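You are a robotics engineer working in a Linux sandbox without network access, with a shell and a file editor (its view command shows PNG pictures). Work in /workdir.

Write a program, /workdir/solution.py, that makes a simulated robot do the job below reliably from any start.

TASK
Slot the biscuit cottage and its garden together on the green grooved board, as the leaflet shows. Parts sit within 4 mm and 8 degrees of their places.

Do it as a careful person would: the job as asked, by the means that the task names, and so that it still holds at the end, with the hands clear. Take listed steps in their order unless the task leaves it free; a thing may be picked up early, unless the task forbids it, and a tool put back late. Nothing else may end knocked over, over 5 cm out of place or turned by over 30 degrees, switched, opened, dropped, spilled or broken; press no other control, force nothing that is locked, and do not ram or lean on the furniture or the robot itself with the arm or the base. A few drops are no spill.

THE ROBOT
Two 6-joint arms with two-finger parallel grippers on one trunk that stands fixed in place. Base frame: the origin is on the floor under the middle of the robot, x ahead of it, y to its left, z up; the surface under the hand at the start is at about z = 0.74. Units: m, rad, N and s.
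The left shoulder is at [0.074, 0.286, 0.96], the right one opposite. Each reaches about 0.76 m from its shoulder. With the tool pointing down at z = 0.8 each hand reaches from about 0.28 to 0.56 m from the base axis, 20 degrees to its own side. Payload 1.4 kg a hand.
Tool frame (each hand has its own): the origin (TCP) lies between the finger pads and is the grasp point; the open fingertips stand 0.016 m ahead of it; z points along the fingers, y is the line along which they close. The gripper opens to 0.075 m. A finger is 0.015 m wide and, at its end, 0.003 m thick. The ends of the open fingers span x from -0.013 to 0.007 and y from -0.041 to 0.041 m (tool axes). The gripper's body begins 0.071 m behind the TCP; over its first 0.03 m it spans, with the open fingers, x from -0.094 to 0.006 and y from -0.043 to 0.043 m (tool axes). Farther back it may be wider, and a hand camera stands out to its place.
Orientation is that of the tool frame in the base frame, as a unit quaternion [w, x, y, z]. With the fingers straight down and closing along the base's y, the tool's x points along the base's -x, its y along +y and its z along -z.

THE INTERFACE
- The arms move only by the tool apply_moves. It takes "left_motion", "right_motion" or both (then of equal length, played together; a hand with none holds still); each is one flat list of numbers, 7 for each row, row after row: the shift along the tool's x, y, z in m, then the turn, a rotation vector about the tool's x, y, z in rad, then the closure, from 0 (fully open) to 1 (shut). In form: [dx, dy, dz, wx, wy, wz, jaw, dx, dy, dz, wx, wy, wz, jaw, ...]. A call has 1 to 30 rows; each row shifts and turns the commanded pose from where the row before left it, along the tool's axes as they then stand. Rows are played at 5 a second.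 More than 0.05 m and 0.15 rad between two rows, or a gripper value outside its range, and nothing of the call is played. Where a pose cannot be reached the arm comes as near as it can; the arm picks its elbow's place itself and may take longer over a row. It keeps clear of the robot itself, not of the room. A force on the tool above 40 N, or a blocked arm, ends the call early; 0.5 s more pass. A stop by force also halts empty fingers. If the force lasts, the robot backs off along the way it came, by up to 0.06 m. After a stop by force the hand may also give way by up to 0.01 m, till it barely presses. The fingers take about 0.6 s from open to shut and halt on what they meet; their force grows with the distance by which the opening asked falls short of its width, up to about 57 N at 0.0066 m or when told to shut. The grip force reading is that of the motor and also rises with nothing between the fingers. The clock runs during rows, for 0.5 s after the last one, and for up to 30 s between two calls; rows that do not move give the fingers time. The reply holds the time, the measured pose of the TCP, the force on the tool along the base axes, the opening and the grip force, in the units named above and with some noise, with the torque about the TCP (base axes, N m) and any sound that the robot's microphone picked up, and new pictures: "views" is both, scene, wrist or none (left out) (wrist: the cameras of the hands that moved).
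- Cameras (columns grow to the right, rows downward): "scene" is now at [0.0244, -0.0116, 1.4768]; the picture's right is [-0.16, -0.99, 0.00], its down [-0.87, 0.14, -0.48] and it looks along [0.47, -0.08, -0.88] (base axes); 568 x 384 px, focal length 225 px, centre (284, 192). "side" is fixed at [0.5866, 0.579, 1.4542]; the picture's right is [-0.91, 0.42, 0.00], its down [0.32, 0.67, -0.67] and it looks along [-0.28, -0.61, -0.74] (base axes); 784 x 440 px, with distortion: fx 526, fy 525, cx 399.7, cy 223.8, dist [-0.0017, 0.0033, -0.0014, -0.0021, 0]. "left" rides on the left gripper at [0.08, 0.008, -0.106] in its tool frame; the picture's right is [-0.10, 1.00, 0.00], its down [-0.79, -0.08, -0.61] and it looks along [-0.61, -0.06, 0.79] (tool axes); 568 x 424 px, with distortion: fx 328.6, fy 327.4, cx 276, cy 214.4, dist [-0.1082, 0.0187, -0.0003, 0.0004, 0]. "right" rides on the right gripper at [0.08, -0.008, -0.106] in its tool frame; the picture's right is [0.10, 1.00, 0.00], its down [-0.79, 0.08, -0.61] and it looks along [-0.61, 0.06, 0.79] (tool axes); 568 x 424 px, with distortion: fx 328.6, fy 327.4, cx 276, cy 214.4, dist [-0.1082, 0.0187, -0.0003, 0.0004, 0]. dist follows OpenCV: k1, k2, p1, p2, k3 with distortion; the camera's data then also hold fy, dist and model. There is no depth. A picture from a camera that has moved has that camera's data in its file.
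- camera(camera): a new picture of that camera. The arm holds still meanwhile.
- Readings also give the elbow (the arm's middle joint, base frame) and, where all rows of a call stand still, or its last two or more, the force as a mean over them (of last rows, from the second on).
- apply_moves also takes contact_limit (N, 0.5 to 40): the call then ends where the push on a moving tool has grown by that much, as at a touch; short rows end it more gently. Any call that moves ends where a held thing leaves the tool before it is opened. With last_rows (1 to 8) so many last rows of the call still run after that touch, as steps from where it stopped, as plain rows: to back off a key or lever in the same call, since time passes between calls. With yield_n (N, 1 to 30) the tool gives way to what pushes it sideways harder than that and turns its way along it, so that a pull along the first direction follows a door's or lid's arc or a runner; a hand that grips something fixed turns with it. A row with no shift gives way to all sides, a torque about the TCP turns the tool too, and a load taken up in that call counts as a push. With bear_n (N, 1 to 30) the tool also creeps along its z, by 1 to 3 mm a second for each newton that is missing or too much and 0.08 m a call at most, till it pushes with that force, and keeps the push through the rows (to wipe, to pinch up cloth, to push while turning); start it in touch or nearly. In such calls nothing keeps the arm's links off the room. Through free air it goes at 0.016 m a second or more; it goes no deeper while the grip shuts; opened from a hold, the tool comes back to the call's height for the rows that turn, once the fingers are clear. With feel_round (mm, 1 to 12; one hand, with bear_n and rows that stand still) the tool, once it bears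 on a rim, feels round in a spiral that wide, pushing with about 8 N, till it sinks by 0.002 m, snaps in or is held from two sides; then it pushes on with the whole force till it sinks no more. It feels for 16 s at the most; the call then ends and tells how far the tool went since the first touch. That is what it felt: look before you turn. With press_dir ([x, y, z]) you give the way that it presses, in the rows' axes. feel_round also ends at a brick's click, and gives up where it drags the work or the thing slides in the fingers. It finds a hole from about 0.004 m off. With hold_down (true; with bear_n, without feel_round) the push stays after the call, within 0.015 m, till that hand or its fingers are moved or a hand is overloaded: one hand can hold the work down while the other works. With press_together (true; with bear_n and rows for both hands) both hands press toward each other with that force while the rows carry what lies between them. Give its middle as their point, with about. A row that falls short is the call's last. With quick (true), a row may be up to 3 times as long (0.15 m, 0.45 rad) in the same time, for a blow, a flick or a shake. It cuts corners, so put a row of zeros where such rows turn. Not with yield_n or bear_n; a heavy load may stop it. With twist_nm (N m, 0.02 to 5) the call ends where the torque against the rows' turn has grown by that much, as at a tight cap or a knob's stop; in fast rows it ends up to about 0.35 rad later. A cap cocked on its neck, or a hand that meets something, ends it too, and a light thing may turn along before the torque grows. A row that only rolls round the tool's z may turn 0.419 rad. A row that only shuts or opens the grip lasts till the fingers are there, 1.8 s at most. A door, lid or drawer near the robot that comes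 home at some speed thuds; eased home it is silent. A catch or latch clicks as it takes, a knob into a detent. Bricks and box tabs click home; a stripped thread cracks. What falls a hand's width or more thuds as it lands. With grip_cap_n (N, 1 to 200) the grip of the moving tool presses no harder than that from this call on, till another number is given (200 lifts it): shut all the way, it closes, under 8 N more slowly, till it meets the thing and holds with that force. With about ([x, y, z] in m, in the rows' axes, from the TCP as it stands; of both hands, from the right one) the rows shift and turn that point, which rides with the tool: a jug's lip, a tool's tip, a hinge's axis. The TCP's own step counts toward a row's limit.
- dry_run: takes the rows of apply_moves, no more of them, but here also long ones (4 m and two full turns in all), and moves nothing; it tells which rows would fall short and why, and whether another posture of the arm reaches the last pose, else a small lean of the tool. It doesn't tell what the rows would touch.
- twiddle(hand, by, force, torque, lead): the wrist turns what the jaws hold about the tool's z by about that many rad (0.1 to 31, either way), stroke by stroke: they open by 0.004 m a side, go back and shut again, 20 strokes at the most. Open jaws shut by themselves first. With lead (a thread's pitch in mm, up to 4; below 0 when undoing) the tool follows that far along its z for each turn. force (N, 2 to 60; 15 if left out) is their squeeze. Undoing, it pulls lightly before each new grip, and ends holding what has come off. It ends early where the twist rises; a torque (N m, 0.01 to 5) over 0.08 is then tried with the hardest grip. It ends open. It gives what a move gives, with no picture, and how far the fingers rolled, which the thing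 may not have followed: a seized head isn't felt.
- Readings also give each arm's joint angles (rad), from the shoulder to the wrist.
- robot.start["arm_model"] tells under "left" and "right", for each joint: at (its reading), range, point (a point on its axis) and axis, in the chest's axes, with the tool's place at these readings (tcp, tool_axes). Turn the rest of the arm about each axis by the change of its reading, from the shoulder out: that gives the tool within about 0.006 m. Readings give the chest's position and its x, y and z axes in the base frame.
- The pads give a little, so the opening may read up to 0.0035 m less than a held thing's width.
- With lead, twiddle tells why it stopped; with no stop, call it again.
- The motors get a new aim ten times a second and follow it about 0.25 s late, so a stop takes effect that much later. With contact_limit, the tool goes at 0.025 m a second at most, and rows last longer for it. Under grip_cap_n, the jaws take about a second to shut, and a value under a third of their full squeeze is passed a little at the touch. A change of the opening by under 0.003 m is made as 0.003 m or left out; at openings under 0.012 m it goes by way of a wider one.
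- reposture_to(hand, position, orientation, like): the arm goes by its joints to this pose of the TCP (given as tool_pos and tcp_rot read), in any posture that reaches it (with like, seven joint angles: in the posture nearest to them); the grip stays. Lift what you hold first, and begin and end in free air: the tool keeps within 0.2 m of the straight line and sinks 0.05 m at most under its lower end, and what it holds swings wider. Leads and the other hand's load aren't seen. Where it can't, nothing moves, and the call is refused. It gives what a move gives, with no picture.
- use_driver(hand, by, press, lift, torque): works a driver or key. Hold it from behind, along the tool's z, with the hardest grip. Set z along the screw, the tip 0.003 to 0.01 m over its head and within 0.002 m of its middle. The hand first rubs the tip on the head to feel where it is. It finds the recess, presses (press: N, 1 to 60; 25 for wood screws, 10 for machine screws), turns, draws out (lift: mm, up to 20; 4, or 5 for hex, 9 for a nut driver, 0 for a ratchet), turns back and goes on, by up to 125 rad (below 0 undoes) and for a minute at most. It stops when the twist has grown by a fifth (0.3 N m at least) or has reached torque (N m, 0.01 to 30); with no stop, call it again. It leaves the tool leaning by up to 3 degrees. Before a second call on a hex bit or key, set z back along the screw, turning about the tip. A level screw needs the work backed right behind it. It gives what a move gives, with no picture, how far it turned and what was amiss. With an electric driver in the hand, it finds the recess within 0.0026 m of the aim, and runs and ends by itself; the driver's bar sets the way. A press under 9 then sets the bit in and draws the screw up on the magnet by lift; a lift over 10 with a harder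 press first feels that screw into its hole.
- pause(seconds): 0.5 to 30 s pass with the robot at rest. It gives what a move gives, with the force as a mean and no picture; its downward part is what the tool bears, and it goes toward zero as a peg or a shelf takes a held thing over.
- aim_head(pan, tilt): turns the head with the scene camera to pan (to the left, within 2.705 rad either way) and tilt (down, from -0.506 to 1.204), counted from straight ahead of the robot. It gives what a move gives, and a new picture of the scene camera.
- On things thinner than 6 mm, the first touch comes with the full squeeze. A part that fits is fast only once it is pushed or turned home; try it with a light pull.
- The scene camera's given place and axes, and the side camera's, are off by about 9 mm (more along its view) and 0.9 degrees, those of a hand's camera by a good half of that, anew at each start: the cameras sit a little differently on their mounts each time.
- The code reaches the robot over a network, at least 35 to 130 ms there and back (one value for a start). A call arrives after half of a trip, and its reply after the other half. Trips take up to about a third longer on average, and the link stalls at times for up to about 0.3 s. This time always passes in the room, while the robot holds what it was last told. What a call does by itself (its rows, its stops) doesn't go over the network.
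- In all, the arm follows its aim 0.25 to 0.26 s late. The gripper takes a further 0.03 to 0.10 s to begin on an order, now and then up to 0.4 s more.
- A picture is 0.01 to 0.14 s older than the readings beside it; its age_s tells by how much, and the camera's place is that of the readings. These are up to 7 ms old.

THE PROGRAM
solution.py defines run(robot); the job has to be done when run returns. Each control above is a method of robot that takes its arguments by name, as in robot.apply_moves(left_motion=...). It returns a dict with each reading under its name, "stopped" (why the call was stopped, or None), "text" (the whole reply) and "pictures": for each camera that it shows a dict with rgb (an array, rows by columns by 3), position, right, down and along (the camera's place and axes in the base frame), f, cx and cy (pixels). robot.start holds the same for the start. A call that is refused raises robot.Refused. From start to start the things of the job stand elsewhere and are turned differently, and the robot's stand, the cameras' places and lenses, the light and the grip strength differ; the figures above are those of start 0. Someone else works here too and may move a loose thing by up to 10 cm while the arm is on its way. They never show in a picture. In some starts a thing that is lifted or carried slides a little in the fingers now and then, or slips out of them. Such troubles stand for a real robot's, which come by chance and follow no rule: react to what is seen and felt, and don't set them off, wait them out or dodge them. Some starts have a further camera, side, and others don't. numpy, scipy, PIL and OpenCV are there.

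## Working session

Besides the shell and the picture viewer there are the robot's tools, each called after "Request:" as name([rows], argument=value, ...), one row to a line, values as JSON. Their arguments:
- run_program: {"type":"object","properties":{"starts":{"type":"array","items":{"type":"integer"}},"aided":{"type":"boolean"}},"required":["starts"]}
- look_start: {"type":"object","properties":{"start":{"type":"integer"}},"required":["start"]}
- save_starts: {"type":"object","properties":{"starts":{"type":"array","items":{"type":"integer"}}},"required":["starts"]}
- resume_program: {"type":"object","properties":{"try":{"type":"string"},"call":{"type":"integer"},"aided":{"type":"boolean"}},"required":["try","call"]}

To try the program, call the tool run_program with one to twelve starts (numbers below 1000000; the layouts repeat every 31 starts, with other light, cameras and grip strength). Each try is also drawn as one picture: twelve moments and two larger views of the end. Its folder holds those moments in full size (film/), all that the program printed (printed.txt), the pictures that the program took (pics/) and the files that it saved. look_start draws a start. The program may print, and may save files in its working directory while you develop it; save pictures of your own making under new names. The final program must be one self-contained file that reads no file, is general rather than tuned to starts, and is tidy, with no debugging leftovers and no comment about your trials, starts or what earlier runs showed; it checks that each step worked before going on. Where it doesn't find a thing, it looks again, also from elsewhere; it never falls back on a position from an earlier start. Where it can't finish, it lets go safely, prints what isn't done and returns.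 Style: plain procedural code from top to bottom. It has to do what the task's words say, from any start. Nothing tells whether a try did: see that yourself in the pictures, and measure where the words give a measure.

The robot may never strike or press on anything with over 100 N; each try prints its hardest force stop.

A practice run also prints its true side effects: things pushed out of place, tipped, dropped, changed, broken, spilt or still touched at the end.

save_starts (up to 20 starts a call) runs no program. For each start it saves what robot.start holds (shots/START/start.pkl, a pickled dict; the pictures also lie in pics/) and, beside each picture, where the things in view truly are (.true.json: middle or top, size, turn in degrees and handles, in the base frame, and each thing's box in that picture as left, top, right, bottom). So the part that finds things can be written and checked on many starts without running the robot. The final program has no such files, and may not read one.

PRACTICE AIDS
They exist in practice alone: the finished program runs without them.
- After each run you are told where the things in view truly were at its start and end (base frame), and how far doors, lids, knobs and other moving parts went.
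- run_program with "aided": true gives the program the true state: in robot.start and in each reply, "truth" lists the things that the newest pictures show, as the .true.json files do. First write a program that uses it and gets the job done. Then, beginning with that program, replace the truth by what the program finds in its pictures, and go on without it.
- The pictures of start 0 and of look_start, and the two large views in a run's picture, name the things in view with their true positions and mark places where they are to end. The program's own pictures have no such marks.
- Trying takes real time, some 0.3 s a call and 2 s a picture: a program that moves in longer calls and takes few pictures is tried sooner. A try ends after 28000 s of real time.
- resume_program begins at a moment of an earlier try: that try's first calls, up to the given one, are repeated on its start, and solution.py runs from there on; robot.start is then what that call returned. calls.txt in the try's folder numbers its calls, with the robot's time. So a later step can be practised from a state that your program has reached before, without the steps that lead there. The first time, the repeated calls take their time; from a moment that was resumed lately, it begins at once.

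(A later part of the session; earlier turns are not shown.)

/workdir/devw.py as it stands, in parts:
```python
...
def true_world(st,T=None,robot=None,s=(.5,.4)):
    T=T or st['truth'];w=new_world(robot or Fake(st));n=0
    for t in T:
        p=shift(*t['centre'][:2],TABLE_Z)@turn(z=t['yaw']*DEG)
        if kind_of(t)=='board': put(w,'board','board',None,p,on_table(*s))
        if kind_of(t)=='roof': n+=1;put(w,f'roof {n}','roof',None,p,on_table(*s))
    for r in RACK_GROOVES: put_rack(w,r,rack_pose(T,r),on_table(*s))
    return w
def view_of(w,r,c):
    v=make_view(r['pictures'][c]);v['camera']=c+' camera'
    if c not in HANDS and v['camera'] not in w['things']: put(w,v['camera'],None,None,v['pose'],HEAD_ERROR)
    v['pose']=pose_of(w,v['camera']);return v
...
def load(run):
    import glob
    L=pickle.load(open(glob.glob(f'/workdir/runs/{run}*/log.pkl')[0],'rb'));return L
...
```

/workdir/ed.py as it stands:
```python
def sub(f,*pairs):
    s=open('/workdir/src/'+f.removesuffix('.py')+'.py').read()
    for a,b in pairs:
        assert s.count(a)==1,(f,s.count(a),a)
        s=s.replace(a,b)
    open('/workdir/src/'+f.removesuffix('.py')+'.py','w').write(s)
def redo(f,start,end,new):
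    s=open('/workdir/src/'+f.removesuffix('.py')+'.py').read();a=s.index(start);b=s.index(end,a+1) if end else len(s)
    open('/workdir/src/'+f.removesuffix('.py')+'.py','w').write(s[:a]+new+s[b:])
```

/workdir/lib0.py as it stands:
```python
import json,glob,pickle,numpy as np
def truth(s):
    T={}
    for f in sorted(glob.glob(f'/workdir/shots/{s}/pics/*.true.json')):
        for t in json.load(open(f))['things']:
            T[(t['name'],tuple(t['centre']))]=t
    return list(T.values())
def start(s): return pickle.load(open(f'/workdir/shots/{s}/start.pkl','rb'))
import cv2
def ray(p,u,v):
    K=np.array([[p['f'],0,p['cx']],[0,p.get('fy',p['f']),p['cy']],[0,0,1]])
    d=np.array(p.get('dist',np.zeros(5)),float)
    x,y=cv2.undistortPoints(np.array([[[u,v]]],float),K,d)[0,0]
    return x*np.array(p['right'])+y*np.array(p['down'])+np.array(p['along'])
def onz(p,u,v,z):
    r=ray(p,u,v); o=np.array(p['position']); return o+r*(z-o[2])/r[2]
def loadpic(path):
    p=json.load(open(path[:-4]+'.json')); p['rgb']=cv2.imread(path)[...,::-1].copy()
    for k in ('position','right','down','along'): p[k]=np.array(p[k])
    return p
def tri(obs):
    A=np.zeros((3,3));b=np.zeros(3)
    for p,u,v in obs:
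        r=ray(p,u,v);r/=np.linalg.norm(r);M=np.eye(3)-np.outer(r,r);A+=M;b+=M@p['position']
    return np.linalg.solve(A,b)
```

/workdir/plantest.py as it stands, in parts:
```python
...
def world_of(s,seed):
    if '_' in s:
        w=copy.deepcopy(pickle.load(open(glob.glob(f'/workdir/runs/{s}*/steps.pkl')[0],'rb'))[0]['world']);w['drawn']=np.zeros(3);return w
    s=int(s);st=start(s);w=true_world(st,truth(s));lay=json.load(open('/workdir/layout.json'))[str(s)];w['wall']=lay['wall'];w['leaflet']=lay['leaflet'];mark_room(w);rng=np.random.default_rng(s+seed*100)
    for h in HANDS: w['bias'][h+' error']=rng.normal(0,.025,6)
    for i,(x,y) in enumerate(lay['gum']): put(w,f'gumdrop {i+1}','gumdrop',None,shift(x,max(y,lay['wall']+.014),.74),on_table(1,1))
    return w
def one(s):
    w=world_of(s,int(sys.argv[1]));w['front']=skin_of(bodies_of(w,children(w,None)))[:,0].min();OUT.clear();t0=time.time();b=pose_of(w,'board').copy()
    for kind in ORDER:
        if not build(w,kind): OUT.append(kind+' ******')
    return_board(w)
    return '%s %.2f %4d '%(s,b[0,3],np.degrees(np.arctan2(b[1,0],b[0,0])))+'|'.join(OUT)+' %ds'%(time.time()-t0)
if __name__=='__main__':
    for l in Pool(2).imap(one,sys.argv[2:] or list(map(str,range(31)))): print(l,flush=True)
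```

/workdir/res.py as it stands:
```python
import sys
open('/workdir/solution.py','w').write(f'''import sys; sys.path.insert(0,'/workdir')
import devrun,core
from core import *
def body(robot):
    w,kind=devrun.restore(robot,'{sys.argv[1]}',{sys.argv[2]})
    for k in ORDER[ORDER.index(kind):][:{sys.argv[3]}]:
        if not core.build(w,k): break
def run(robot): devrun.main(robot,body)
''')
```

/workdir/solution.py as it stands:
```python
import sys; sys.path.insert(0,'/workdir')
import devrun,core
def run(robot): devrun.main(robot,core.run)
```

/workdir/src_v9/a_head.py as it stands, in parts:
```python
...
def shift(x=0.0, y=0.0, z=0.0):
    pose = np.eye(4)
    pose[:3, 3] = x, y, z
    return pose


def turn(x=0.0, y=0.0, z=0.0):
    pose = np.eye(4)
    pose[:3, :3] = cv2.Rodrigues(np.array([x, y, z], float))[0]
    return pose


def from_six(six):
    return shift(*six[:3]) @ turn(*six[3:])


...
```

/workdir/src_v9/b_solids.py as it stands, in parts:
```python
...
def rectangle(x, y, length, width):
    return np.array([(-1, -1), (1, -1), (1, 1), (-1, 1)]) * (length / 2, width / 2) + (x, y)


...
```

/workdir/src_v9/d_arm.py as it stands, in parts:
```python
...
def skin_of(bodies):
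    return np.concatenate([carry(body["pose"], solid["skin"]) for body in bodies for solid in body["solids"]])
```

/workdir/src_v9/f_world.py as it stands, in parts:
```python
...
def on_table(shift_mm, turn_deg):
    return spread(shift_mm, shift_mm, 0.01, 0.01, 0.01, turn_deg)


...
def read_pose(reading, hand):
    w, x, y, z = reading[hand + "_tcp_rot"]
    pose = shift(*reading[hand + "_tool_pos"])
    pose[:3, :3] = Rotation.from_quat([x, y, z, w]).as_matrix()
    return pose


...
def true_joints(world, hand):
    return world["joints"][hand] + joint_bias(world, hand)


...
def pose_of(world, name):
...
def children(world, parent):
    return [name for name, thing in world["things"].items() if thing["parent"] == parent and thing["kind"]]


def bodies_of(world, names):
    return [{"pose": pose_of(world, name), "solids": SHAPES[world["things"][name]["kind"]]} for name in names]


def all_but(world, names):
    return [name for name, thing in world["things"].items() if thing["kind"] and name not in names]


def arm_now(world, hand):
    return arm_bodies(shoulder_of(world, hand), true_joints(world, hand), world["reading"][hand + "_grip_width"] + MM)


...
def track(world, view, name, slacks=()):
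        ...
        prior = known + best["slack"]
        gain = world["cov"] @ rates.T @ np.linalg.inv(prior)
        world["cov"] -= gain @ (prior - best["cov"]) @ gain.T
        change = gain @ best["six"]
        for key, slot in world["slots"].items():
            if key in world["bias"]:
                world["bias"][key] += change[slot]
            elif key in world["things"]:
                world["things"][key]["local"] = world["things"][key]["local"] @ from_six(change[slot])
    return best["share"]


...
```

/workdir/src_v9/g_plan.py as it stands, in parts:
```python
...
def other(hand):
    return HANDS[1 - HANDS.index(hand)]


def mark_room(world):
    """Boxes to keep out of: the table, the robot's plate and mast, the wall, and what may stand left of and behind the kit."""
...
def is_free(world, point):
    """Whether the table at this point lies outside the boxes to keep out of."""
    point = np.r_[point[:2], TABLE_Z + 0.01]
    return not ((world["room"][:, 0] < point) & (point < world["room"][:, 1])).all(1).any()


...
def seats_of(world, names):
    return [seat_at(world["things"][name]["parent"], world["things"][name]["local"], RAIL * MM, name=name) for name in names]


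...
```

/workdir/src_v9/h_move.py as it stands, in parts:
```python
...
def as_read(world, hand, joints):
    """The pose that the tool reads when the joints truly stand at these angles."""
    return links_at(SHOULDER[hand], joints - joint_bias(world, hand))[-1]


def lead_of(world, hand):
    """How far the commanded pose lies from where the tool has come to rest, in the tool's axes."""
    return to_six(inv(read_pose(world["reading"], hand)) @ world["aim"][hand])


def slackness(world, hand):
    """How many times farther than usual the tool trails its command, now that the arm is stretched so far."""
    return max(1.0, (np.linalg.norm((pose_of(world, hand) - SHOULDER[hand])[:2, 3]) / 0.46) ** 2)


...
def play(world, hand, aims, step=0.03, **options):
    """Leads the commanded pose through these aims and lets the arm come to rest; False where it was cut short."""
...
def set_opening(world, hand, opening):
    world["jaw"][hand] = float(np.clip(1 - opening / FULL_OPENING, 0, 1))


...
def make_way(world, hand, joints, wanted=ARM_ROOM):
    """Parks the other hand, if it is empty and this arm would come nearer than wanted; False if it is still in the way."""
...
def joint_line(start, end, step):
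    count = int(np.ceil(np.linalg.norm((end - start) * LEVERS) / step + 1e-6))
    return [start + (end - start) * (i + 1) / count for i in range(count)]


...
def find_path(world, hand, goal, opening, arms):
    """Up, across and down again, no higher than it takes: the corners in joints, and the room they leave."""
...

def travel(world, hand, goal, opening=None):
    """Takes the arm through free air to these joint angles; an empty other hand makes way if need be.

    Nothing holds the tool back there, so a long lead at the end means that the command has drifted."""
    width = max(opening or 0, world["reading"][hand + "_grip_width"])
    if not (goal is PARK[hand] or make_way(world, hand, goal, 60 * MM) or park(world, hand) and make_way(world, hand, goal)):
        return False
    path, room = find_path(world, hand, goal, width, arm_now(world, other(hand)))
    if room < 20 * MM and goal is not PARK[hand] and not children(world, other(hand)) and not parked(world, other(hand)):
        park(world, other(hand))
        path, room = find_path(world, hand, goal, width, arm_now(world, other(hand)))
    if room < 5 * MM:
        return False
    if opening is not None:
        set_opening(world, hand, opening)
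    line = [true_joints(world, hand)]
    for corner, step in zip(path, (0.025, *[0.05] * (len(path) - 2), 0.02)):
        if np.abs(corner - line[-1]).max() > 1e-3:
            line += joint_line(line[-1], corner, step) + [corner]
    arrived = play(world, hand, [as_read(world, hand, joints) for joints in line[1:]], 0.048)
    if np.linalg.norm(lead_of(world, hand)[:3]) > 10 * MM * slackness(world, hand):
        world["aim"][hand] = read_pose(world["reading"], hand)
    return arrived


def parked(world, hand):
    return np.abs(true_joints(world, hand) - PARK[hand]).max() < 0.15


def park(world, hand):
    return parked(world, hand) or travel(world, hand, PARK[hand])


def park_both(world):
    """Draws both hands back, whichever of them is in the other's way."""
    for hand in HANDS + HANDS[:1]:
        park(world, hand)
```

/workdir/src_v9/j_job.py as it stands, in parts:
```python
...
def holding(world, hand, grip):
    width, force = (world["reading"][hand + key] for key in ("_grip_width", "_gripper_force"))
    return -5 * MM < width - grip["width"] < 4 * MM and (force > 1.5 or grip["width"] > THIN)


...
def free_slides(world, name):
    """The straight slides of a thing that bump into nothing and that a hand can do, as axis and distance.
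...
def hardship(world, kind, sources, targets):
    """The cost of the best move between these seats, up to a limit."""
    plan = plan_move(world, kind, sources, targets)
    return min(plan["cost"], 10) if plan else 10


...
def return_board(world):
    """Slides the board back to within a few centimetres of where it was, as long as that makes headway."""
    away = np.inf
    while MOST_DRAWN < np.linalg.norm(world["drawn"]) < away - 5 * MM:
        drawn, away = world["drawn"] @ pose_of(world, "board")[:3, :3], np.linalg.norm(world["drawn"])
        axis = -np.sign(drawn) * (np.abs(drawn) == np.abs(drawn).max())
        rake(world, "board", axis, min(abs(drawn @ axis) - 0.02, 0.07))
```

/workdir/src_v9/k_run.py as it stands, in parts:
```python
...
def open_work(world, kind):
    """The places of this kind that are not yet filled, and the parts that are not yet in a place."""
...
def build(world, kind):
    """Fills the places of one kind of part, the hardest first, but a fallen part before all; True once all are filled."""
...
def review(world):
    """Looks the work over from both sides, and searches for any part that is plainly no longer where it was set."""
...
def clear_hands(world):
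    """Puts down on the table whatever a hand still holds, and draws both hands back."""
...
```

```bash
cd /workdir && cat > t2.py <<'E'
from ed import *
sub('f_world',('''                world["things"][key]["local"] = world["things"][key]["local"] @ from_six(change[slot])
''','''                thing = world["things"][key]
                thing["local"] = thing["local"] @ from_six(change[slot] * (1, 1, 1, 1, 1, thing["kind"] != "gumdrop"))
'''))
redo('h_move','def travel(','def parked(','''def travel(world, hand, goal, opening=None):
    """Takes the arm through free air to these joint angles; an empty other hand makes way if need be.

    The fingers narrow to the opening before they set out, or widen to it once they are there. Nothing holds
    the tool back on the way, so a long lead at the end means that the command has drifted."""
    width = min(opening or FULL_OPENING, world["reading"][hand + "_grip_width"])
    if not (goal is PARK[hand] or make_way(world, hand, goal, 60 * MM) or park(world, hand) and make_way(world, hand, goal)):
        return False
    path, room = find_path(world, hand, goal, width, arm_now(world, other(hand)))
    if room < 20 * MM and goal is not PARK[hand] and not children(world, other(hand)) and not parked(world, other(hand)):
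        park(world, other(hand))
        path, room = find_path(world, hand, goal, width, arm_now(world, other(hand)))
    if room < 5 * MM:
        return False
    line = [true_joints(world, hand)]
    for corner, step in zip(path, (0.025, *[0.05] * (len(path) - 2), 0.02)):
        if np.abs(corner - line[-1]).max() > 1e-3:
            line += joint_line(line[-1], corner, step) + [corner]
    if opening == width:
        set_opening(world, hand, opening)
    arrived = play(world, hand, [world["aim"][hand]] + [as_read(world, hand, joints) for joints in line[1:]], 0.048)
    if np.linalg.norm(lead_of(world, hand)[:3]) > 10 * MM * slackness(world, hand):
        world["aim"][hand] = read_pose(world["reading"], hand)
    if arrived and opening and opening > width + MM:
        set_opening(world, hand, opening)
        play(world, hand, [])
    return arrived


''')
E
python3 t2.py; grep -n "FULL_OPENING =" src/*.py; grep -h "travel" runs/058_start131/dev.txt | head -3; awk '{print $(NF-1)}' runs/058_start131/plays.txt | sort -n | uniq -c | sort -k1 -n | tail -12
```

```text
   1   travel left True [0.331 0.331 1.147] lead [-2.4 -1.3 -2.5] [ 0.4 -0.4 -0.2] call 1
   2   travel right True [ 0.329 -0.31   1.149] lead [-1.4 -0.1  0.7] [-0.1 -0.4 -0.1] call 2
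  52   travel left True [0.481 0.024 0.891] lead [1.4 3.2 2.8] [-0.3  0.3 -0.2] call 5
     14 56.4
     16 74.7
     20 40.6
     20 59.5
     21 42.2
     23 66.3
     24 24.2
     32 42.5
     34 7.7
     57 56.7
     63 59.8
     77 75.0
```

```bash
cd /workdir && python3 res.py 058_start127 449 1 && cat solution.py && grep -n "FULL_OPENING" src/*.py | head -3
```

```text
import sys; sys.path.insert(0,'/workdir')
import devrun,core
from core import *
def body(robot):
    w,kind=devrun.restore(robot,'058_start127',449)
    for k in ORDER[ORDER.index(kind):][:1]:
        if not core.build(w,k): break
def run(robot): devrun.main(robot,body)
src/d_arm.py:9:FULL_OPENING, FINGERTIP = 0.075, 0.015
src/g_plan.py:191:    return min(grip["width"] + 2 * min(spare, grip["spare"]), FULL_OPENING)
src/h_move.py:47:    world["jaw"][hand] = float(np.clip(1 - opening / FULL_OPENING, 0, 1))
```

Request:
resume_program(try="058_start127", call=449)

```text
start 127: the program ran to its end; ended at 915 s after 58 calls; force stops 0; side effects: none; picture: runs/059_start127/film.png
truly, at the start (base frame, m): grooved board middle [0.361, -0.009, 0.747], turned -13.0 degrees; wall biscuit middle [0.448, 0.263, 0.778], turned -90.0 degrees; wall biscuit middle [0.406, 0.263, 0.778], turned -90.0 degrees; gable biscuit middle [0.532, 0.264, 0.807], turned -90.0 degrees; gable biscuit middle [0.49, 0.264, 0.807], turned -90.0 degrees; cleft tree biscuit middle [0.46, -0.336, 0.784], turned -90.0 degrees; pointed tree biscuit middle [0.505, -0.244, 0.793], turned -90.0 degrees; frog biscuit middle [0.46, -0.244, 0.775], turned -90.0 degrees; toadstool biscuit middle [0.415, -0.336, 0.772], turned -90.0 degrees; fence biscuit middle [0.37, -0.336, 0.767], turned -90.0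 degrees; fence biscuit middle [0.37, -0.244, 0.767], turned -90.0 degrees; fence biscuit middle [0.325, -0.336, 0.767], turned -90.0 degrees; fence biscuit middle [0.325, -0.244, 0.767], turned -90.0 degrees; gate biscuit middle [0.415, -0.244, 0.771], turned -90.0 degrees; roof biscuit middle [0.324, 0.278, 0.744], turned -83.0 degrees; roof biscuit middle [0.216, 0.29, 0.744], turned -85.0 degrees
truly, at the end (base frame, m): grooved board middle [0.362, -0.01, 0.747], turned -13.0 degrees; wall biscuit middle [0.362, 0.025, 0.775], turned -103.0 degrees; wall biscuit middle [0.292, 0.041, 0.775], turned -103.0 degrees; gable biscuit middle [0.334, 0.067, 0.804], turned 167.0 degrees; gable biscuit middle [0.319, -0.001, 0.804], turned 167.0 degrees; cleft tree biscuit middle [0.453, 0.026, 0.781], turned -13.0 degrees; pointed tree biscuit middle [0.454, 0.026, 0.79], turned -103.0 degrees; frog biscuit middle [0.415, -0.058, 0.772], turned -13.0 degrees; toadstool biscuit middle [0.268, -0.043, 0.769], turned -12.0 degrees; fence biscuit middle [0.37, -0.336, 0.767], turned -90.0 degrees; fence biscuit middle [0.37, -0.244, 0.767], turned -90.0 degrees; fence biscuit middle [0.325, -0.336, 0.767], turned -90.0 degrees; fence biscuit middle [0.325, -0.244, 0.767], turned -90.0 degrees; gate biscuit middle [0.415, -0.244, 0.771], turned -90.0 degrees; roof biscuit middle [0.364, 0.025, 0.825], turned -103.0 degrees; roof biscuit middle [0.289, 0.041, 0.825], turned 77.0 degrees
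```

```bash
cd /workdir && cut -c1-150 runs/059_start127/dev.txt | grep -v "right board" | head -60
```

```text
 531 TAKE gumdrop 1 right edge-28 at [-5.  3. 21.] tilt 0 cost 2.9 to None [ 227. -300.] call 449
 548   travel right True [ 0.501 -0.404  0.798] lead [ 0.8 -0.8  2. ] [ 0.1  0.4 -0.4] call 452
 548    pic 2 right gumdrop 1 0.9 rel 2.5 own [-1.2 -0.4  0. ] [ 0. -0. -0.] 
 549    reach True [ 0.3 -0.   0.7] [ 0. -0. -0.] call 454
 549    reach True [ 2.9 -0.8 -0.4] [ 0.4  0.6 -0.1] call 455
 550    reach True [-1.3 -1.   0.3] [ 0.1 -0.1 -0. ] call 456
 552    squeezed 24.0 5.3
 554    reach True [-1.6  0.9 -0.8] [ 0.  -0.1  0.1] call 460
 554  took True 0.024 5.9 call 460
 559   travel right True [ 0.23  -0.297  0.774] lead [0.1 0.7 0.1] [ 0.2 -0.1  0.1] call 461
 566   travel left True [ 0.217 -0.119  0.895] lead [ 3.1 -0.7  1.8] [-0.2  0.7 -0. ] call 462
 566   watch left True dist 348.0
 567    pic 3 left  gumdrop 1 0.98 rel 5.6 own [1.  0.2 1.1] [-0.  -0.3 -0. ] 
 567    pic 4 right gumdrop 1 0.85 rel 2.0 own [-0.6 -1.4 -1.1] [-0.3  0.4 -0. ] 
 569   line True 11.2/1.5/-1 7.1/1.3/-1 6.6/0.7/-0
 571   lower True 6.6/0.7/-0 1.7/1.5/0 1.1/1.6/3
 573    pic 5 left  gumdrop 1 1.0 rel 1.7 own [0.9 0.1 0.3] [-0.  -1.5 -0. ] 
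 575    reach True [ 1.2 -0.6  3. ] [ 0.2  0.  -0. ] call 472
 575    pic 6 left  gumdrop 1 1.0 rel 3.4 own [1.8 1.3 0. ] [ 0.  0. -0.] 
 575  set True gumdrop 1 misfit [331.4   0.3] pre 1.6/1.8/0 call 473 t 856.1
 576 TAKE gumdrop 1 right edge+0 at [-0.  0. 18.] tilt 0 cost 0.0 to board [-45.  70.] call 473
 578   travel left True [0.336 0.324 1.149] lead [-0.5  0.2 -2.6] [-0.1 -0.1  0.4] call 474
 581   travel right True [ 0.229 -0.303  0.797] lead [ 0.8  0.1 -0.9] [ 0.1  0.2 -0.1] call 476
 582    pic 7 right gumdrop 1 0.68 rel 0.9 own [-0.2  0.   0. ] [0. 0. 0.] 
 582    reach True [-0.9 -0.7  1.4] [ 0.1 -0.2  0.1] call 477
 584    reach True [-0.4 -0.5  1. ] [-0.1  0.1  0. ] call 479
 585    reach True [1.  0.8 0.4] [-0.3 -0.1  0.2] call 481
 587    squeezed 24.5 7.1
 588    reach True [-0.  -1.   1.1] [-0.1 -0.1  0. ] call 484
 588  took True 0.0245 7.1 call 484
 600   travel right True [0.334 0.062 0.893] lead [-0.5 -1.9  0.1] [-0.1 -0.1 -0.1] call 487
 611   travel left True [0.279 0.211 0.937] lead [ 0.7  0.5 -1.5] [-0.2 -0.2  0.2] call 489
 611   watch left True dist 289.0
 612    pic 8 left  board 0.69 rel 6.0 own [-0.5  0.3 -0. ] [0. 0. 0.] 
 612    pic 8 left  gumdrop 1 None rel 0.0 own [0. 0. 0.] [0. 0. 0.] 
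 613    pic 9 right gumdrop 1 0.88 rel 0.5 own [-0.1  0.1  0.4] [ 0.  -0.2  0. ] 
 619   line True 20.7/2.8/-0 18.5/0.8/2 15.3/1.1/0 14.1/0.3/0
 624   lower True 14.1/0.3/0 6.6/0.6/-2 1.4/0.1/-2 -1.1/0.5/-2
 628    pic 13 left  board 0.67 rel 0.6 own [-0.4  0.3  0. ] [0. 0. 0.] 
 628    pic 13 left  gumdrop 1 None rel 0.0 own [0. 0. 0.] [0. 0. 0.] 
 630    pic 14 left  board 0.67 rel 0.1 own [-0.1  0.   0. ] [0. 0. 0.] 
 630    pic 14 left  gumdrop 1 None rel 0.0 own [0. 0. 0.] [0. 0. 0.] 
 632    pic 15 right gumdrop 1 0.8 rel 0.6 own [0.4 0.  0.5] [-0.  -0.7 -0. ] 
 635    reach True [0.3 0.  3.5] [-0.2  0.1  0. ] call 506
 636    pic 16 left  board 0.7 rel 0.2 own [0.2 0.1 0. ] [ 0.  0. -0.] 
 636    pic 16 left  gumdrop 1 0.59 rel 0.1 own [ 0.  -0.1 -0. ] [-0.1  0.1 -0. ] 
 636  set True gumdrop 1 misfit [0.1 0.1] pre -1.4/1.2/-0 call 507 t 914.9
```

```bash
cd /workdir && for d in runs/0[45]*; do [ -f $d/dev.txt ] && grep -A12 "SEEK" $d/dev.txt | grep -E "SEEK|sought" | sed "s|^|$(basename $d) |;s/  */ /g" | cut -c1-100; done | grep -v "^05[67]" | head -70
```

```text
053_start105 587 SEEK roof 2 [340. 238. 759.] call 312
053_start105 600 sought True roof 2 [339. 238. 740.]
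053_start110 563 SEEK roof 1 [489. 207. 818.] call 304
053_start110 572 sought True roof 1 [483. 248. 740.]
055_start122 994 SEEK gumdrop 2 [ 760. -251. 740.] call 457
055_start122 1005 sought True gumdrop 2 [ 756. -329. 740.]
055_start125 647 SEEK roof 1 [289. 229. 843.] call 323
055_start125 654 sought True roof 1 [281. 235. 740.]
058_start126 85 SEEK board [431. -11. 740.] call 18
058_start126 99 sought True board [430. -12. 740.]
058_start127 863 SEEK gumdrop 1 [ 466. -416. 740.] call 443
058_start127 881 sought True gumdrop 1 [ 523. -421. 740.]
```

```bash
cd /workdir && cat > fakerun.py <<'E'
"""control-flow test with a perfect kinematic robot: fakerun.py SEED [layouts]"""
import os;os.environ['OMP_NUM_THREADS']='1';os.environ['OPENBLAS_NUM_THREADS']='1'
from devw import *
import time,sys,json,core,glob,copy,traceback
from multiprocessing import Pool
OUT=[]
class Kin:
    class Refused(Exception): pass
    def __init__(s,st):
        s.start=st;s.r={k:v for k,v in st.items() if k!='pictures'};s.P={h:read_pose(st,h) for h in HANDS};s.held={h:0 for h in HANDS};s.n=0
    def apply_moves(s,**a):
        s.n+=1
        if s.n>1500: raise RuntimeError('too many calls')
        r=dict(s.r,stopped=None,text='')
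        for h in HANDS:
            if h+'_motion' in a:
                for row in np.reshape(a[h+'_motion'],(-1,7)):
                    assert np.linalg.norm(row[:3])<=.05 and np.linalg.norm(row[3:6])<=.15,row
                    s.P[h]=s.P[h]@from_six(row[:6])
                o=(1-row[6])*.075
                if o>s.held[h]: s.held[h]=0
                r[h+'_grip_width']=max(o,s.held[h]);r[h+'_gripper_force']=10*bool(s.held[h])
                x,y,z,w=Rotation.from_matrix(s.P[h][:3,:3]).as_quat();r[h+'_tcp_rot']=[w,x,y,z];r[h+'_tool_pos']=s.P[h][:3,3].copy()
        s.r=r;return r
_sq=core.squeeze
def squeeze(w,h,g,k): w['robot'].held[h]=g['width'];_sq(w,h,g,k)
core.squeeze=squeeze
core.look=lambda w,c:{}
core.track=lambda w,v,n,s=():.8
def wrap(name,after):
    g=getattr(core,name)
    def h(*a,**k):
        r=g(*a,**k);after(r,*a,**k);return r
    setattr(core,name,h)
wrap('travel',lambda r,w,h,g,*a:r or g is not PARK[h] or OUT.append('NOPARK '+h[0]))
wrap('take',lambda r,w,p:(r and p['cost']<3.5) or OUT.append('take%s %s %s %.1f'%('' if r else '!',p['pick']['name'],p['hand'][0],p['cost'])))
wrap('set_in',lambda r,w,h,g,n,s:r or OUT.append('set! '+n))
wrap('rake',lambda r,w,n,a,d:OUT.append('rake%s %s %d'%('' if r else '!',n,d*1e3)))
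core.seek=lambda w,n:OUT.append('seek '+n) or True
def world_of(s,seed):
    st=start(s);w=true_world(st,truth(s),Kin(st));lay=json.load(open('/workdir/layout.json'))[str(s)];w['wall']=lay['wall'];w['leaflet']=lay['leaflet'];rng=np.random.default_rng(s+seed*100)
    for h in HANDS:
        cov=w['cov'];ix=np.r_[w['slots'][h+' error'],w['slots'][h+' shoulder']];e=rng.multivariate_normal(np.zeros(12),cov[np.ix_(ix,ix)])*.8
        w['bias'][h+' error']=e[:6];w['things'][h+' shoulder']['local']=w['things'][h+' shoulder']['local']@from_six(e[6:])
    for i,(x,y) in enumerate(lay['gum']): put(w,f'gumdrop {i+1}','gumdrop',None,shift(x,max(y,lay['wall']+.014),.74),on_table(1,1))
    mark_room(w);w['front']=skin_of(bodies_of(w,children(w,None)))[:,0].min()
    return w,rng
def disturb(w,rng,name):
    g=[name,*children(w,name)];T=cKDTree(skin_of(bodies_of(w,all_but(w,g))));home=w['things'][name]['local']
    for _ in range(200):
        a,d=rng.uniform(0,6.283),rng.uniform(.04,.1);w['things'][name]['local']=shift(d*np.cos(a),d*np.sin(a))@home@turn(z=rng.uniform(-.3,.3))
        k=skin_of(bodies_of(w,g))[::3]
        if T.query(k)[0].min()>.006 and k[:,0].min()>.17 and k[:,1].min()>w['wall']+.004 and all(is_free(w,p) for p in k[::20]):
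            OUT.append('MOVED %s %s'%(name,np.round(pose_of(w,name)[:2,3]*1e3).astype(int)));mark_room(w);return
    w['things'][name]['local']=home
def one(s):
    seed=int(sys.argv[1]);w,rng=world_of(int(s),seed);OUT.clear();t0=time.process_time();b=pose_of(w,'board').copy()
    try:
        park_both(w)
        for name in rng.choice(['board','board','gumdrop 1','gumdrop 2','gumdrop 1','gumdrop 2','roof 1','roof 2'],2,replace=False): disturb(w,rng,str(name))
        for kind in ORDER:
            if not build(w,kind):
                OUT.append(kind+' ******');pickle.dump({k:v for k,v in w.items() if k!='robot'},open(f'/tmp/fail_{seed}_{s}.pkl','wb'));break
        else: return_board(w);review(w)
        clear_hands(w)
        if np.linalg.norm(w['drawn'])>.05: OUT.append('drawn %d'%(np.linalg.norm(w['drawn'])*1e3))
    except Exception: OUT.append(traceback.format_exc())
    o=[x for i,x in enumerate(OUT) if i==0 or x!=OUT[i-1]]
    return '%s %.2f %4d '%(s,b[0,3],np.degrees(np.arctan2(b[1,0],b[0,0])))+'|'.join(o if len(o)<16 else o[:12]+['...']+o[-3:])+' %ds'%(time.process_time()-t0)
if __name__=='__main__':
    for l in Pool(2).imap_unordered(one,sys.argv[2:] or list(map(str,range(31)))): print(l,flush=True)
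E
timeout 560 python3 fakerun.py 1 0 1 2 3
```

```text
1 0.42    5 MOVED board [450 -20]|MOVED roof 1 [345 182]|rake board 40 76s
0 0.32   93 MOVED roof 1 [296 225]|MOVED gumdrop 2 [ 275 -300]|rake roof 1 50|take roof 1 l 3.5|rake roof 2 80 80s
2 0.42  -94 MOVED gumdrop 1 [ 418 -397]|MOVED gumdrop 2 [228 -51] 53s
3 0.36  -13 MOVED gumdrop 2 [ 277 -297]|MOVED gumdrop 1 [ 539 -418]|rake roof 2 80|rake gumdrop 1 70 155s
```

```bash
cd /workdir && (python3 fakerun.py 2 > /tmp/fk2.txt 2>&1; python3 fakerun.py 3 > /tmp/fk3.txt 2>&1; cat /tmp/fk2.txt /tmp/fk3.txt | cut -c1-330)
```

```text
Still running in the background as job /tmp/bash_jobs.1000/22474722b18a (pid 15260).
```

```bash
cut -c1-330 /tmp/fk2.txt
```

```text
1 0.42    5 MOVED roof 1 [368 318]|MOVED gumdrop 1 [ 260 -106] 53s
0 0.32   93 MOVED gumdrop 2 [ 219 -399]|MOVED gumdrop 1 [ 253 -279]|rake board 40|rake roof 2 80 73s
2 0.42  -94 MOVED gumdrop 1 [ 414 -428]|MOVED board [465 -14]|rake gumdrop 1 150 128s
4 0.52  -91 MOVED gumdrop 2 [ 247 -241]|MOVED roof 1 [492 299]|rake board 40 44s
3 0.36  -13 MOVED board [350  34]|MOVED gumdrop 1 [ 531 -398]|rake board 40|rake roof 2 80|rake board 40|rake board 20 214s
6 0.39   95 MOVED gumdrop 2 [ 232 -344]|MOVED roof 2 [282 154]|rake board 40 42s
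5 0.37  -86 MOVED roof 2 [244 324]|MOVED roof 1 [229 190]|NOPARK r|rake board 40 107s
8 0.49  -90 MOVED roof 1 [463  79]|MOVED gumdrop 1 [ 287 -510] 33s
7 0.47  -86 MOVED gumdrop 1 [ 390 -349]|MOVED roof 1 [424 184] 48s
9 0.45    7 MOVED roof 1 [399 252]|MOVED board [394  27] 47s
10 0.49  -84 MOVED roof 2 [309 236]|MOVED board [535 -15]|rake board 40 52s
11 0.51  -96 MOVED roof 2 [322  73]|MOVED gumdrop 1 [ 269 -372]|take wall 2 l 3.5|rake gumdrop 2 150 77s
12 0.38 -169 MOVED gumdrop 2 [ 508 -462]|MOVED board [336   6] 69s
14 0.46  -98 MOVED board [411 -52]|MOVED board [465 -63] 38s
13 0.46  -98 MOVED roof 1 [446 180]|MOVED roof 2 [261 252]|rake roof 1 80 55s
16 0.47  -89 MOVED board [530   8]|MOVED gumdrop 2 [ 249 -114]|rake board 40|take pointed tree 9 r 3.6 48s
15 0.37  -88 MOVED gumdrop 1 [ 269 -455]|MOVED gumdrop 2 [ 250 -358]|rake roof 2 80 64s
17 0.48  -92 MOVED gumdrop 1 [ 349 -417]|MOVED board [561 -11]|rake board 80|rake board 60 46s
18 0.52    4 MOVED board [498 -55]|MOVED board [491   6]|rake board 80|rake board 60 44s
20 0.45  -91 MOVED gumdrop 1 [ 263 -188]|MOVED board [494 -57]|rake board 40 44s
19 0.42  171 MOVED roof 1 [381 177]|MOVED roof 2 [221 174]|rake roof 1 50|rake board 40|rake roof 2 80 76s
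22 0.41  -88 MOVED roof 1 [290 326]|MOVED board [365 -36]|rake roof 2 50|rake gumdrop 1 70 117s
23 0.46  100 MOVED roof 2 [228 167]|MOVED gumdrop 2 [ 218 -210]|rake roof 2 80|NOPARK l 67s
21 0.38  -95 MOVED roof 2 [227 132]|MOVED board [406 -32]|rake gumdrop 1 70|take gumdrop 1 r 3.8 247s
24 0.39   -4 MOVED gumdrop 2 [ 257 -295]|MOVED roof 2 [236 197] 55s
25 0.44  178 MOVED gumdrop 2 [ 445 -464]|MOVED board [358 -74]|rake gumdrop 2 110 93s
27 0.41    3 MOVED board [ 434 -130]|MOVED gumdrop 1 [ 272 -503] 45s
28 0.34  -94 MOVED gumdrop 1 [ 555 -453]|MOVED gumdrop 2 [ 278 -415]|rake roof 2 80 73s
26 0.41 -163 MOVED roof 2 [257 168]|MOVED roof 1 [311 311]|rake board 40|rake gumdrop 1 150|rake board 80|rake! board 70|drawn 120 195s
```

```bash
tail -2 /tmp/fk2.txt | cut -c1-300; cut -c1-400 /tmp/fk3.txt; ls /tmp/fail_* 2>/dev/null
```

```text
30 0.48  -91 MOVED gumdrop 1 [ 389 -230]|MOVED roof 2 [366 207] 39s
29 0.49  -89 MOVED board [503  39]|MOVED roof 2 [278 158]|rake board 40|rake gumdrop 1 40|take gumdrop 1 r 3.7 139s
1 0.42    5 MOVED board [473  47]|MOVED roof 1 [336 314]|rake board 80|rake board 60 64s
0 0.32   93 MOVED gumdrop 1 [ 306 -210]|MOVED roof 1 [336 322]|take roof 1 l 4.8|rake roof 2 80 74s
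3 0.36  -13 MOVED gumdrop 2 [ 212 -345]|MOVED gumdrop 1 [ 392 -407]|rake roof 2 80|rake gumdrop 1 110 137s
2 0.42  -94 MOVED gumdrop 1 [ 541 -420]|MOVED gumdrop 1 [ 602 -382]|gumdrop ****** 164s
4 0.52  -91 MOVED roof 2 [340 270]|MOVED gumdrop 1 [ 367 -102]|rake board 40 46s
6 0.39   95 MOVED gumdrop 1 [ 593 -251]|MOVED board [ 440 -100] 45s
5 0.37  -86 MOVED board [414 -11]|MOVED gumdrop 1 [545 -66]|rake roof 2 80|gumdrop ****** 95s
8 0.49  -90 MOVED gumdrop 1 [ 399 -469]|MOVED gumdrop 2 [ 333 -235] 30s
7 0.47  -86 MOVED board [509 -45]|MOVED roof 1 [389 191]|rake board 40|rake roof 1 80 56s
9 0.45    7 MOVED roof 2 [338 217]|MOVED board [444 -28] 40s
10 0.49  -84 MOVED roof 1 [428 209]|MOVED roof 2 [251 177] 38s
12 0.38 -169 MOVED gumdrop 2 [ 604 -421]|MOVED gumdrop 1 [ 242 -324]|rake board 40 81s
11 0.51  -96 MOVED board [552 -69]|MOVED roof 2 [378  57]|rake board 40|take pointed tree 9 r 5.0|rake gumdrop 2 150 87s
14 0.46  -98 MOVED board [482 -20]|MOVED gumdrop 1 [ 288 -447]|NOPARK r 42s
13 0.46  -98 MOVED gumdrop 1 [ 257 -421]|MOVED gumdrop 2 [223 -46]|NOPARK r 45s
16 0.47  -89 MOVED gumdrop 1 [ 381 -416]|MOVED gumdrop 1 [ 307 -351] 40s
15 0.37  -88 MOVED roof 1 [326 284]|MOVED gumdrop 1 [ 337 -452]|rake roof 2 80 77s
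17 0.48  -92 MOVED gumdrop 2 [ 347 -107]|MOVED roof 1 [456 233] 40s
18 0.52    4 MOVED gumdrop 2 [ 281 -298]|MOVED board [467  37]|rake board 40 55s
19 0.42  171 MOVED roof 2 [257 188]|MOVED gumdrop 1 [ 265 -269]|rake board 40 62s
21 0.38  -95 MOVED roof 2 [222 129]|MOVED board [405 -28]|roof ****** 19s
20 0.45  -91 MOVED roof 1 [270 212]|MOVED gumdrop 2 [ 450 -469] 55s
23 0.46  100 MOVED roof 2 [268 184]|MOVED gumdrop 1 [ 279 -102]|rake board 40 71s
22 0.41  -88 MOVED board [341 -45]|MOVED roof 2 [240 233]|rake gumdrop 1 70 104s
24 0.39   -4 MOVED gumdrop 2 [ 265 -178]|MOVED board [353  -1] 55s
25 0.44  178 MOVED board [ 387 -121]|MOVED gumdrop 2 [ 573 -458]|rake board 40|rake board 20 85s
27 0.41    3 MOVED board [439 -49]|MOVED board [409 -78] 44s
26 0.41 -163 MOVED roof 1 [385 193]|MOVED gumdrop 1 [ 427 -415]|rake gumdrop 1 110 109s
29 0.49  -89 MOVED gumdrop 2 [ 340 -325]|MOVED gumdrop 1 [ 778 -351]|NOPARK r|gumdrop ****** 50s
30 0.48  -91 MOVED roof 2 [325 150]|MOVED gumdrop 2 [ 316 -418] 34s
28 0.34  -94 MOVED board [ 283 -125]|MOVED roof 2 [247 220]|rake board 40 162s
/tmp/fail_3_2.pkl
/tmp/fail_3_21.pkl
/tmp/fail_3_29.pkl
/tmp/fail_3_5.pkl
```

```bash
cd /workdir && cat > top.py <<'E'
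from devw import *
def top(w,size=1.0):
    im=np.full((int(700*size),int(1000*size),3),235,np.uint8)
    P=lambda p:np.c_[(0.42-p[:,1])*1000*size,(0.85-p[:,0])*1000*size].astype(int)
    for b in w['room'][1:]:
        a=P(np.clip(b,-2,2));cv2.rectangle(im,tuple(map(int,a[0])),tuple(map(int,a[1])),(150,150,150),1)
    for n in all_but(w,[]):
        k=skin_of(bodies_of(w,[n]));c={'board':(120,200,120),'roof':(200,150,255),'gumdrop':(0,0,255)}.get(w['things'][n]['kind'],(30,70,130) if 'rack' not in n else (200,200,200))
        for x,y in P(k): cv2.circle(im,(int(x),int(y)),1,c,-1)
    return im
if __name__=='__main__':
    import sys
    ims=[top(pickle.load(open(f,'rb')),.7) for f in sys.argv[1:]]
    ims+=[ims[0]*0]*(len(ims)%2)
    cv2.imwrite('v/top.png',np.vstack([np.hstack(ims[i:i+2]) for i in range(0,len(ims),2)]))
E
python3 top.py /tmp/fail_3_2.pkl /tmp/fail_3_5.pkl /tmp/fail_3_21.pkl /tmp/fail_3_29.pkl
```

```text
(no output)
```

View /workdir/v/top.png

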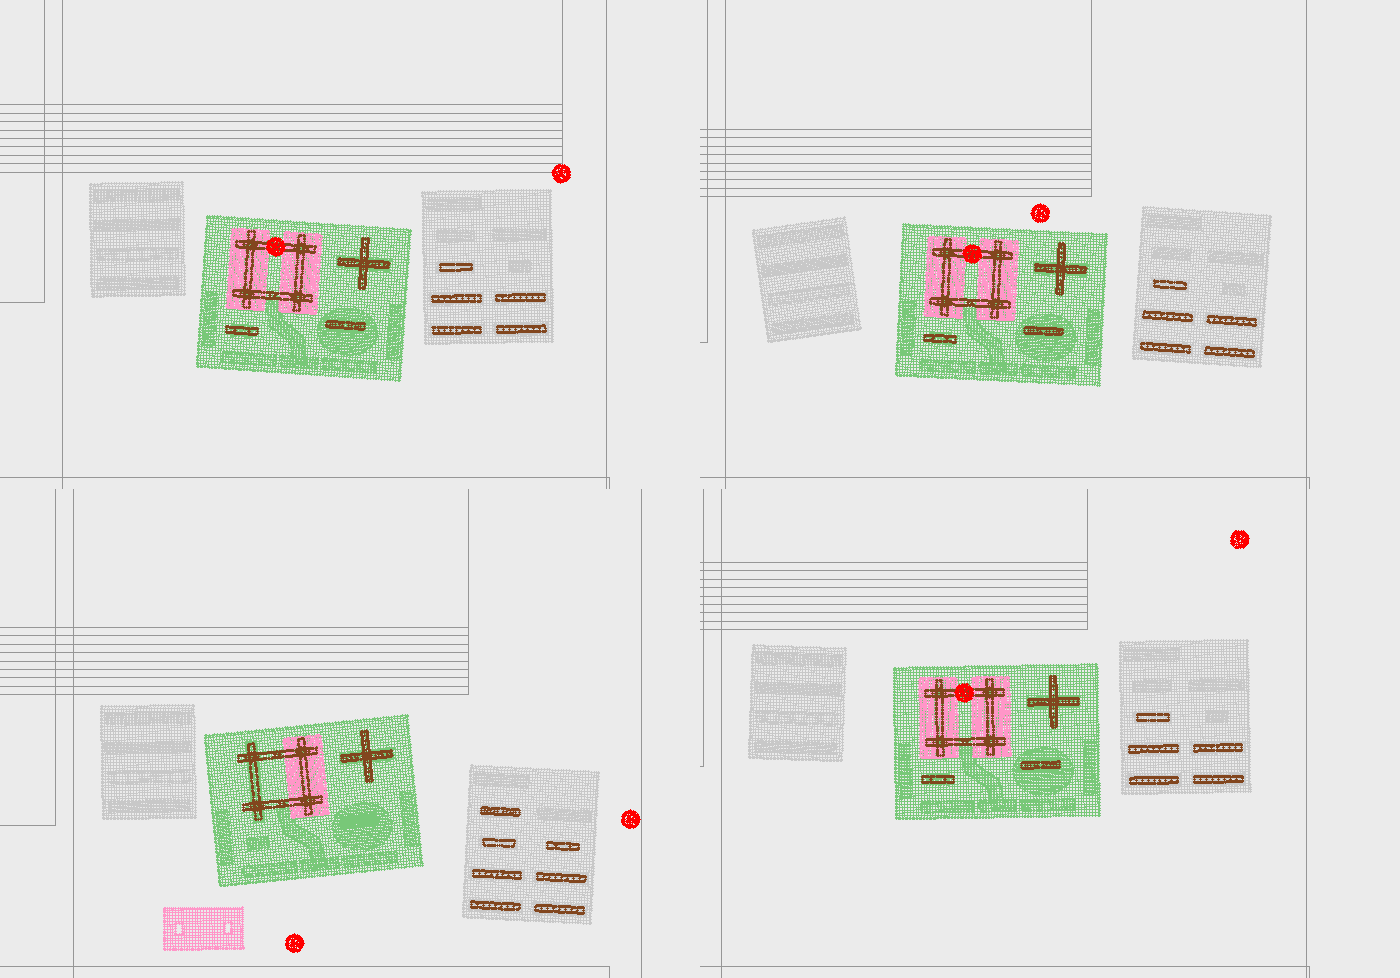

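```bash
cd /workdir && cat > t.py <<'E'
from devw import *
import time
for f,kind in (('3_21','roof'),('3_5','gumdrop'),('3_2','gumdrop')):
    w=pickle.load(open(f'/tmp/fail_{f}.pkl','rb'));w['failed']=[]
    places,names=open_work(w,kind);print(f,names)
    for n in (names[0],'board'):
        th=w['things'][n];home=th['local'];t0=time.time()
        for axis,d in islice(free_slides(w,n),8):
            th['local']=home@shift(*axis*d);S=seats_of(w,names)
            print('  ',n,np.round(home[:3,:3]@axis,2),d,round(hardship(w,kind,S,S),1));th['local']=home
        print('  t',round(time.time()-t0))
E
python3 t.py
```

```text
3_21 ['roof 2']
  t 0
   board [ 0.1  -0.99  0.  ] 0.04 10
  t 1
3_5 ['gumdrop 1']
  t 25
   board [-1.    0.05  0.  ] 0.04 1.1
   board [-1.    0.05  0.  ] 0.08 1.1
   board [-0.05 -1.    0.  ] 0.04 10
   board [0.05 1.   0.  ] 0.04 1.9
  t 17
3_2 ['gumdrop 1']
  t 114
   board [-1.    0.07  0.  ] 0.08 10
   board [-1.    0.07  0.  ] 0.04 10
   board [ 1.   -0.07  0.  ] 0.04 10
  t 8
```

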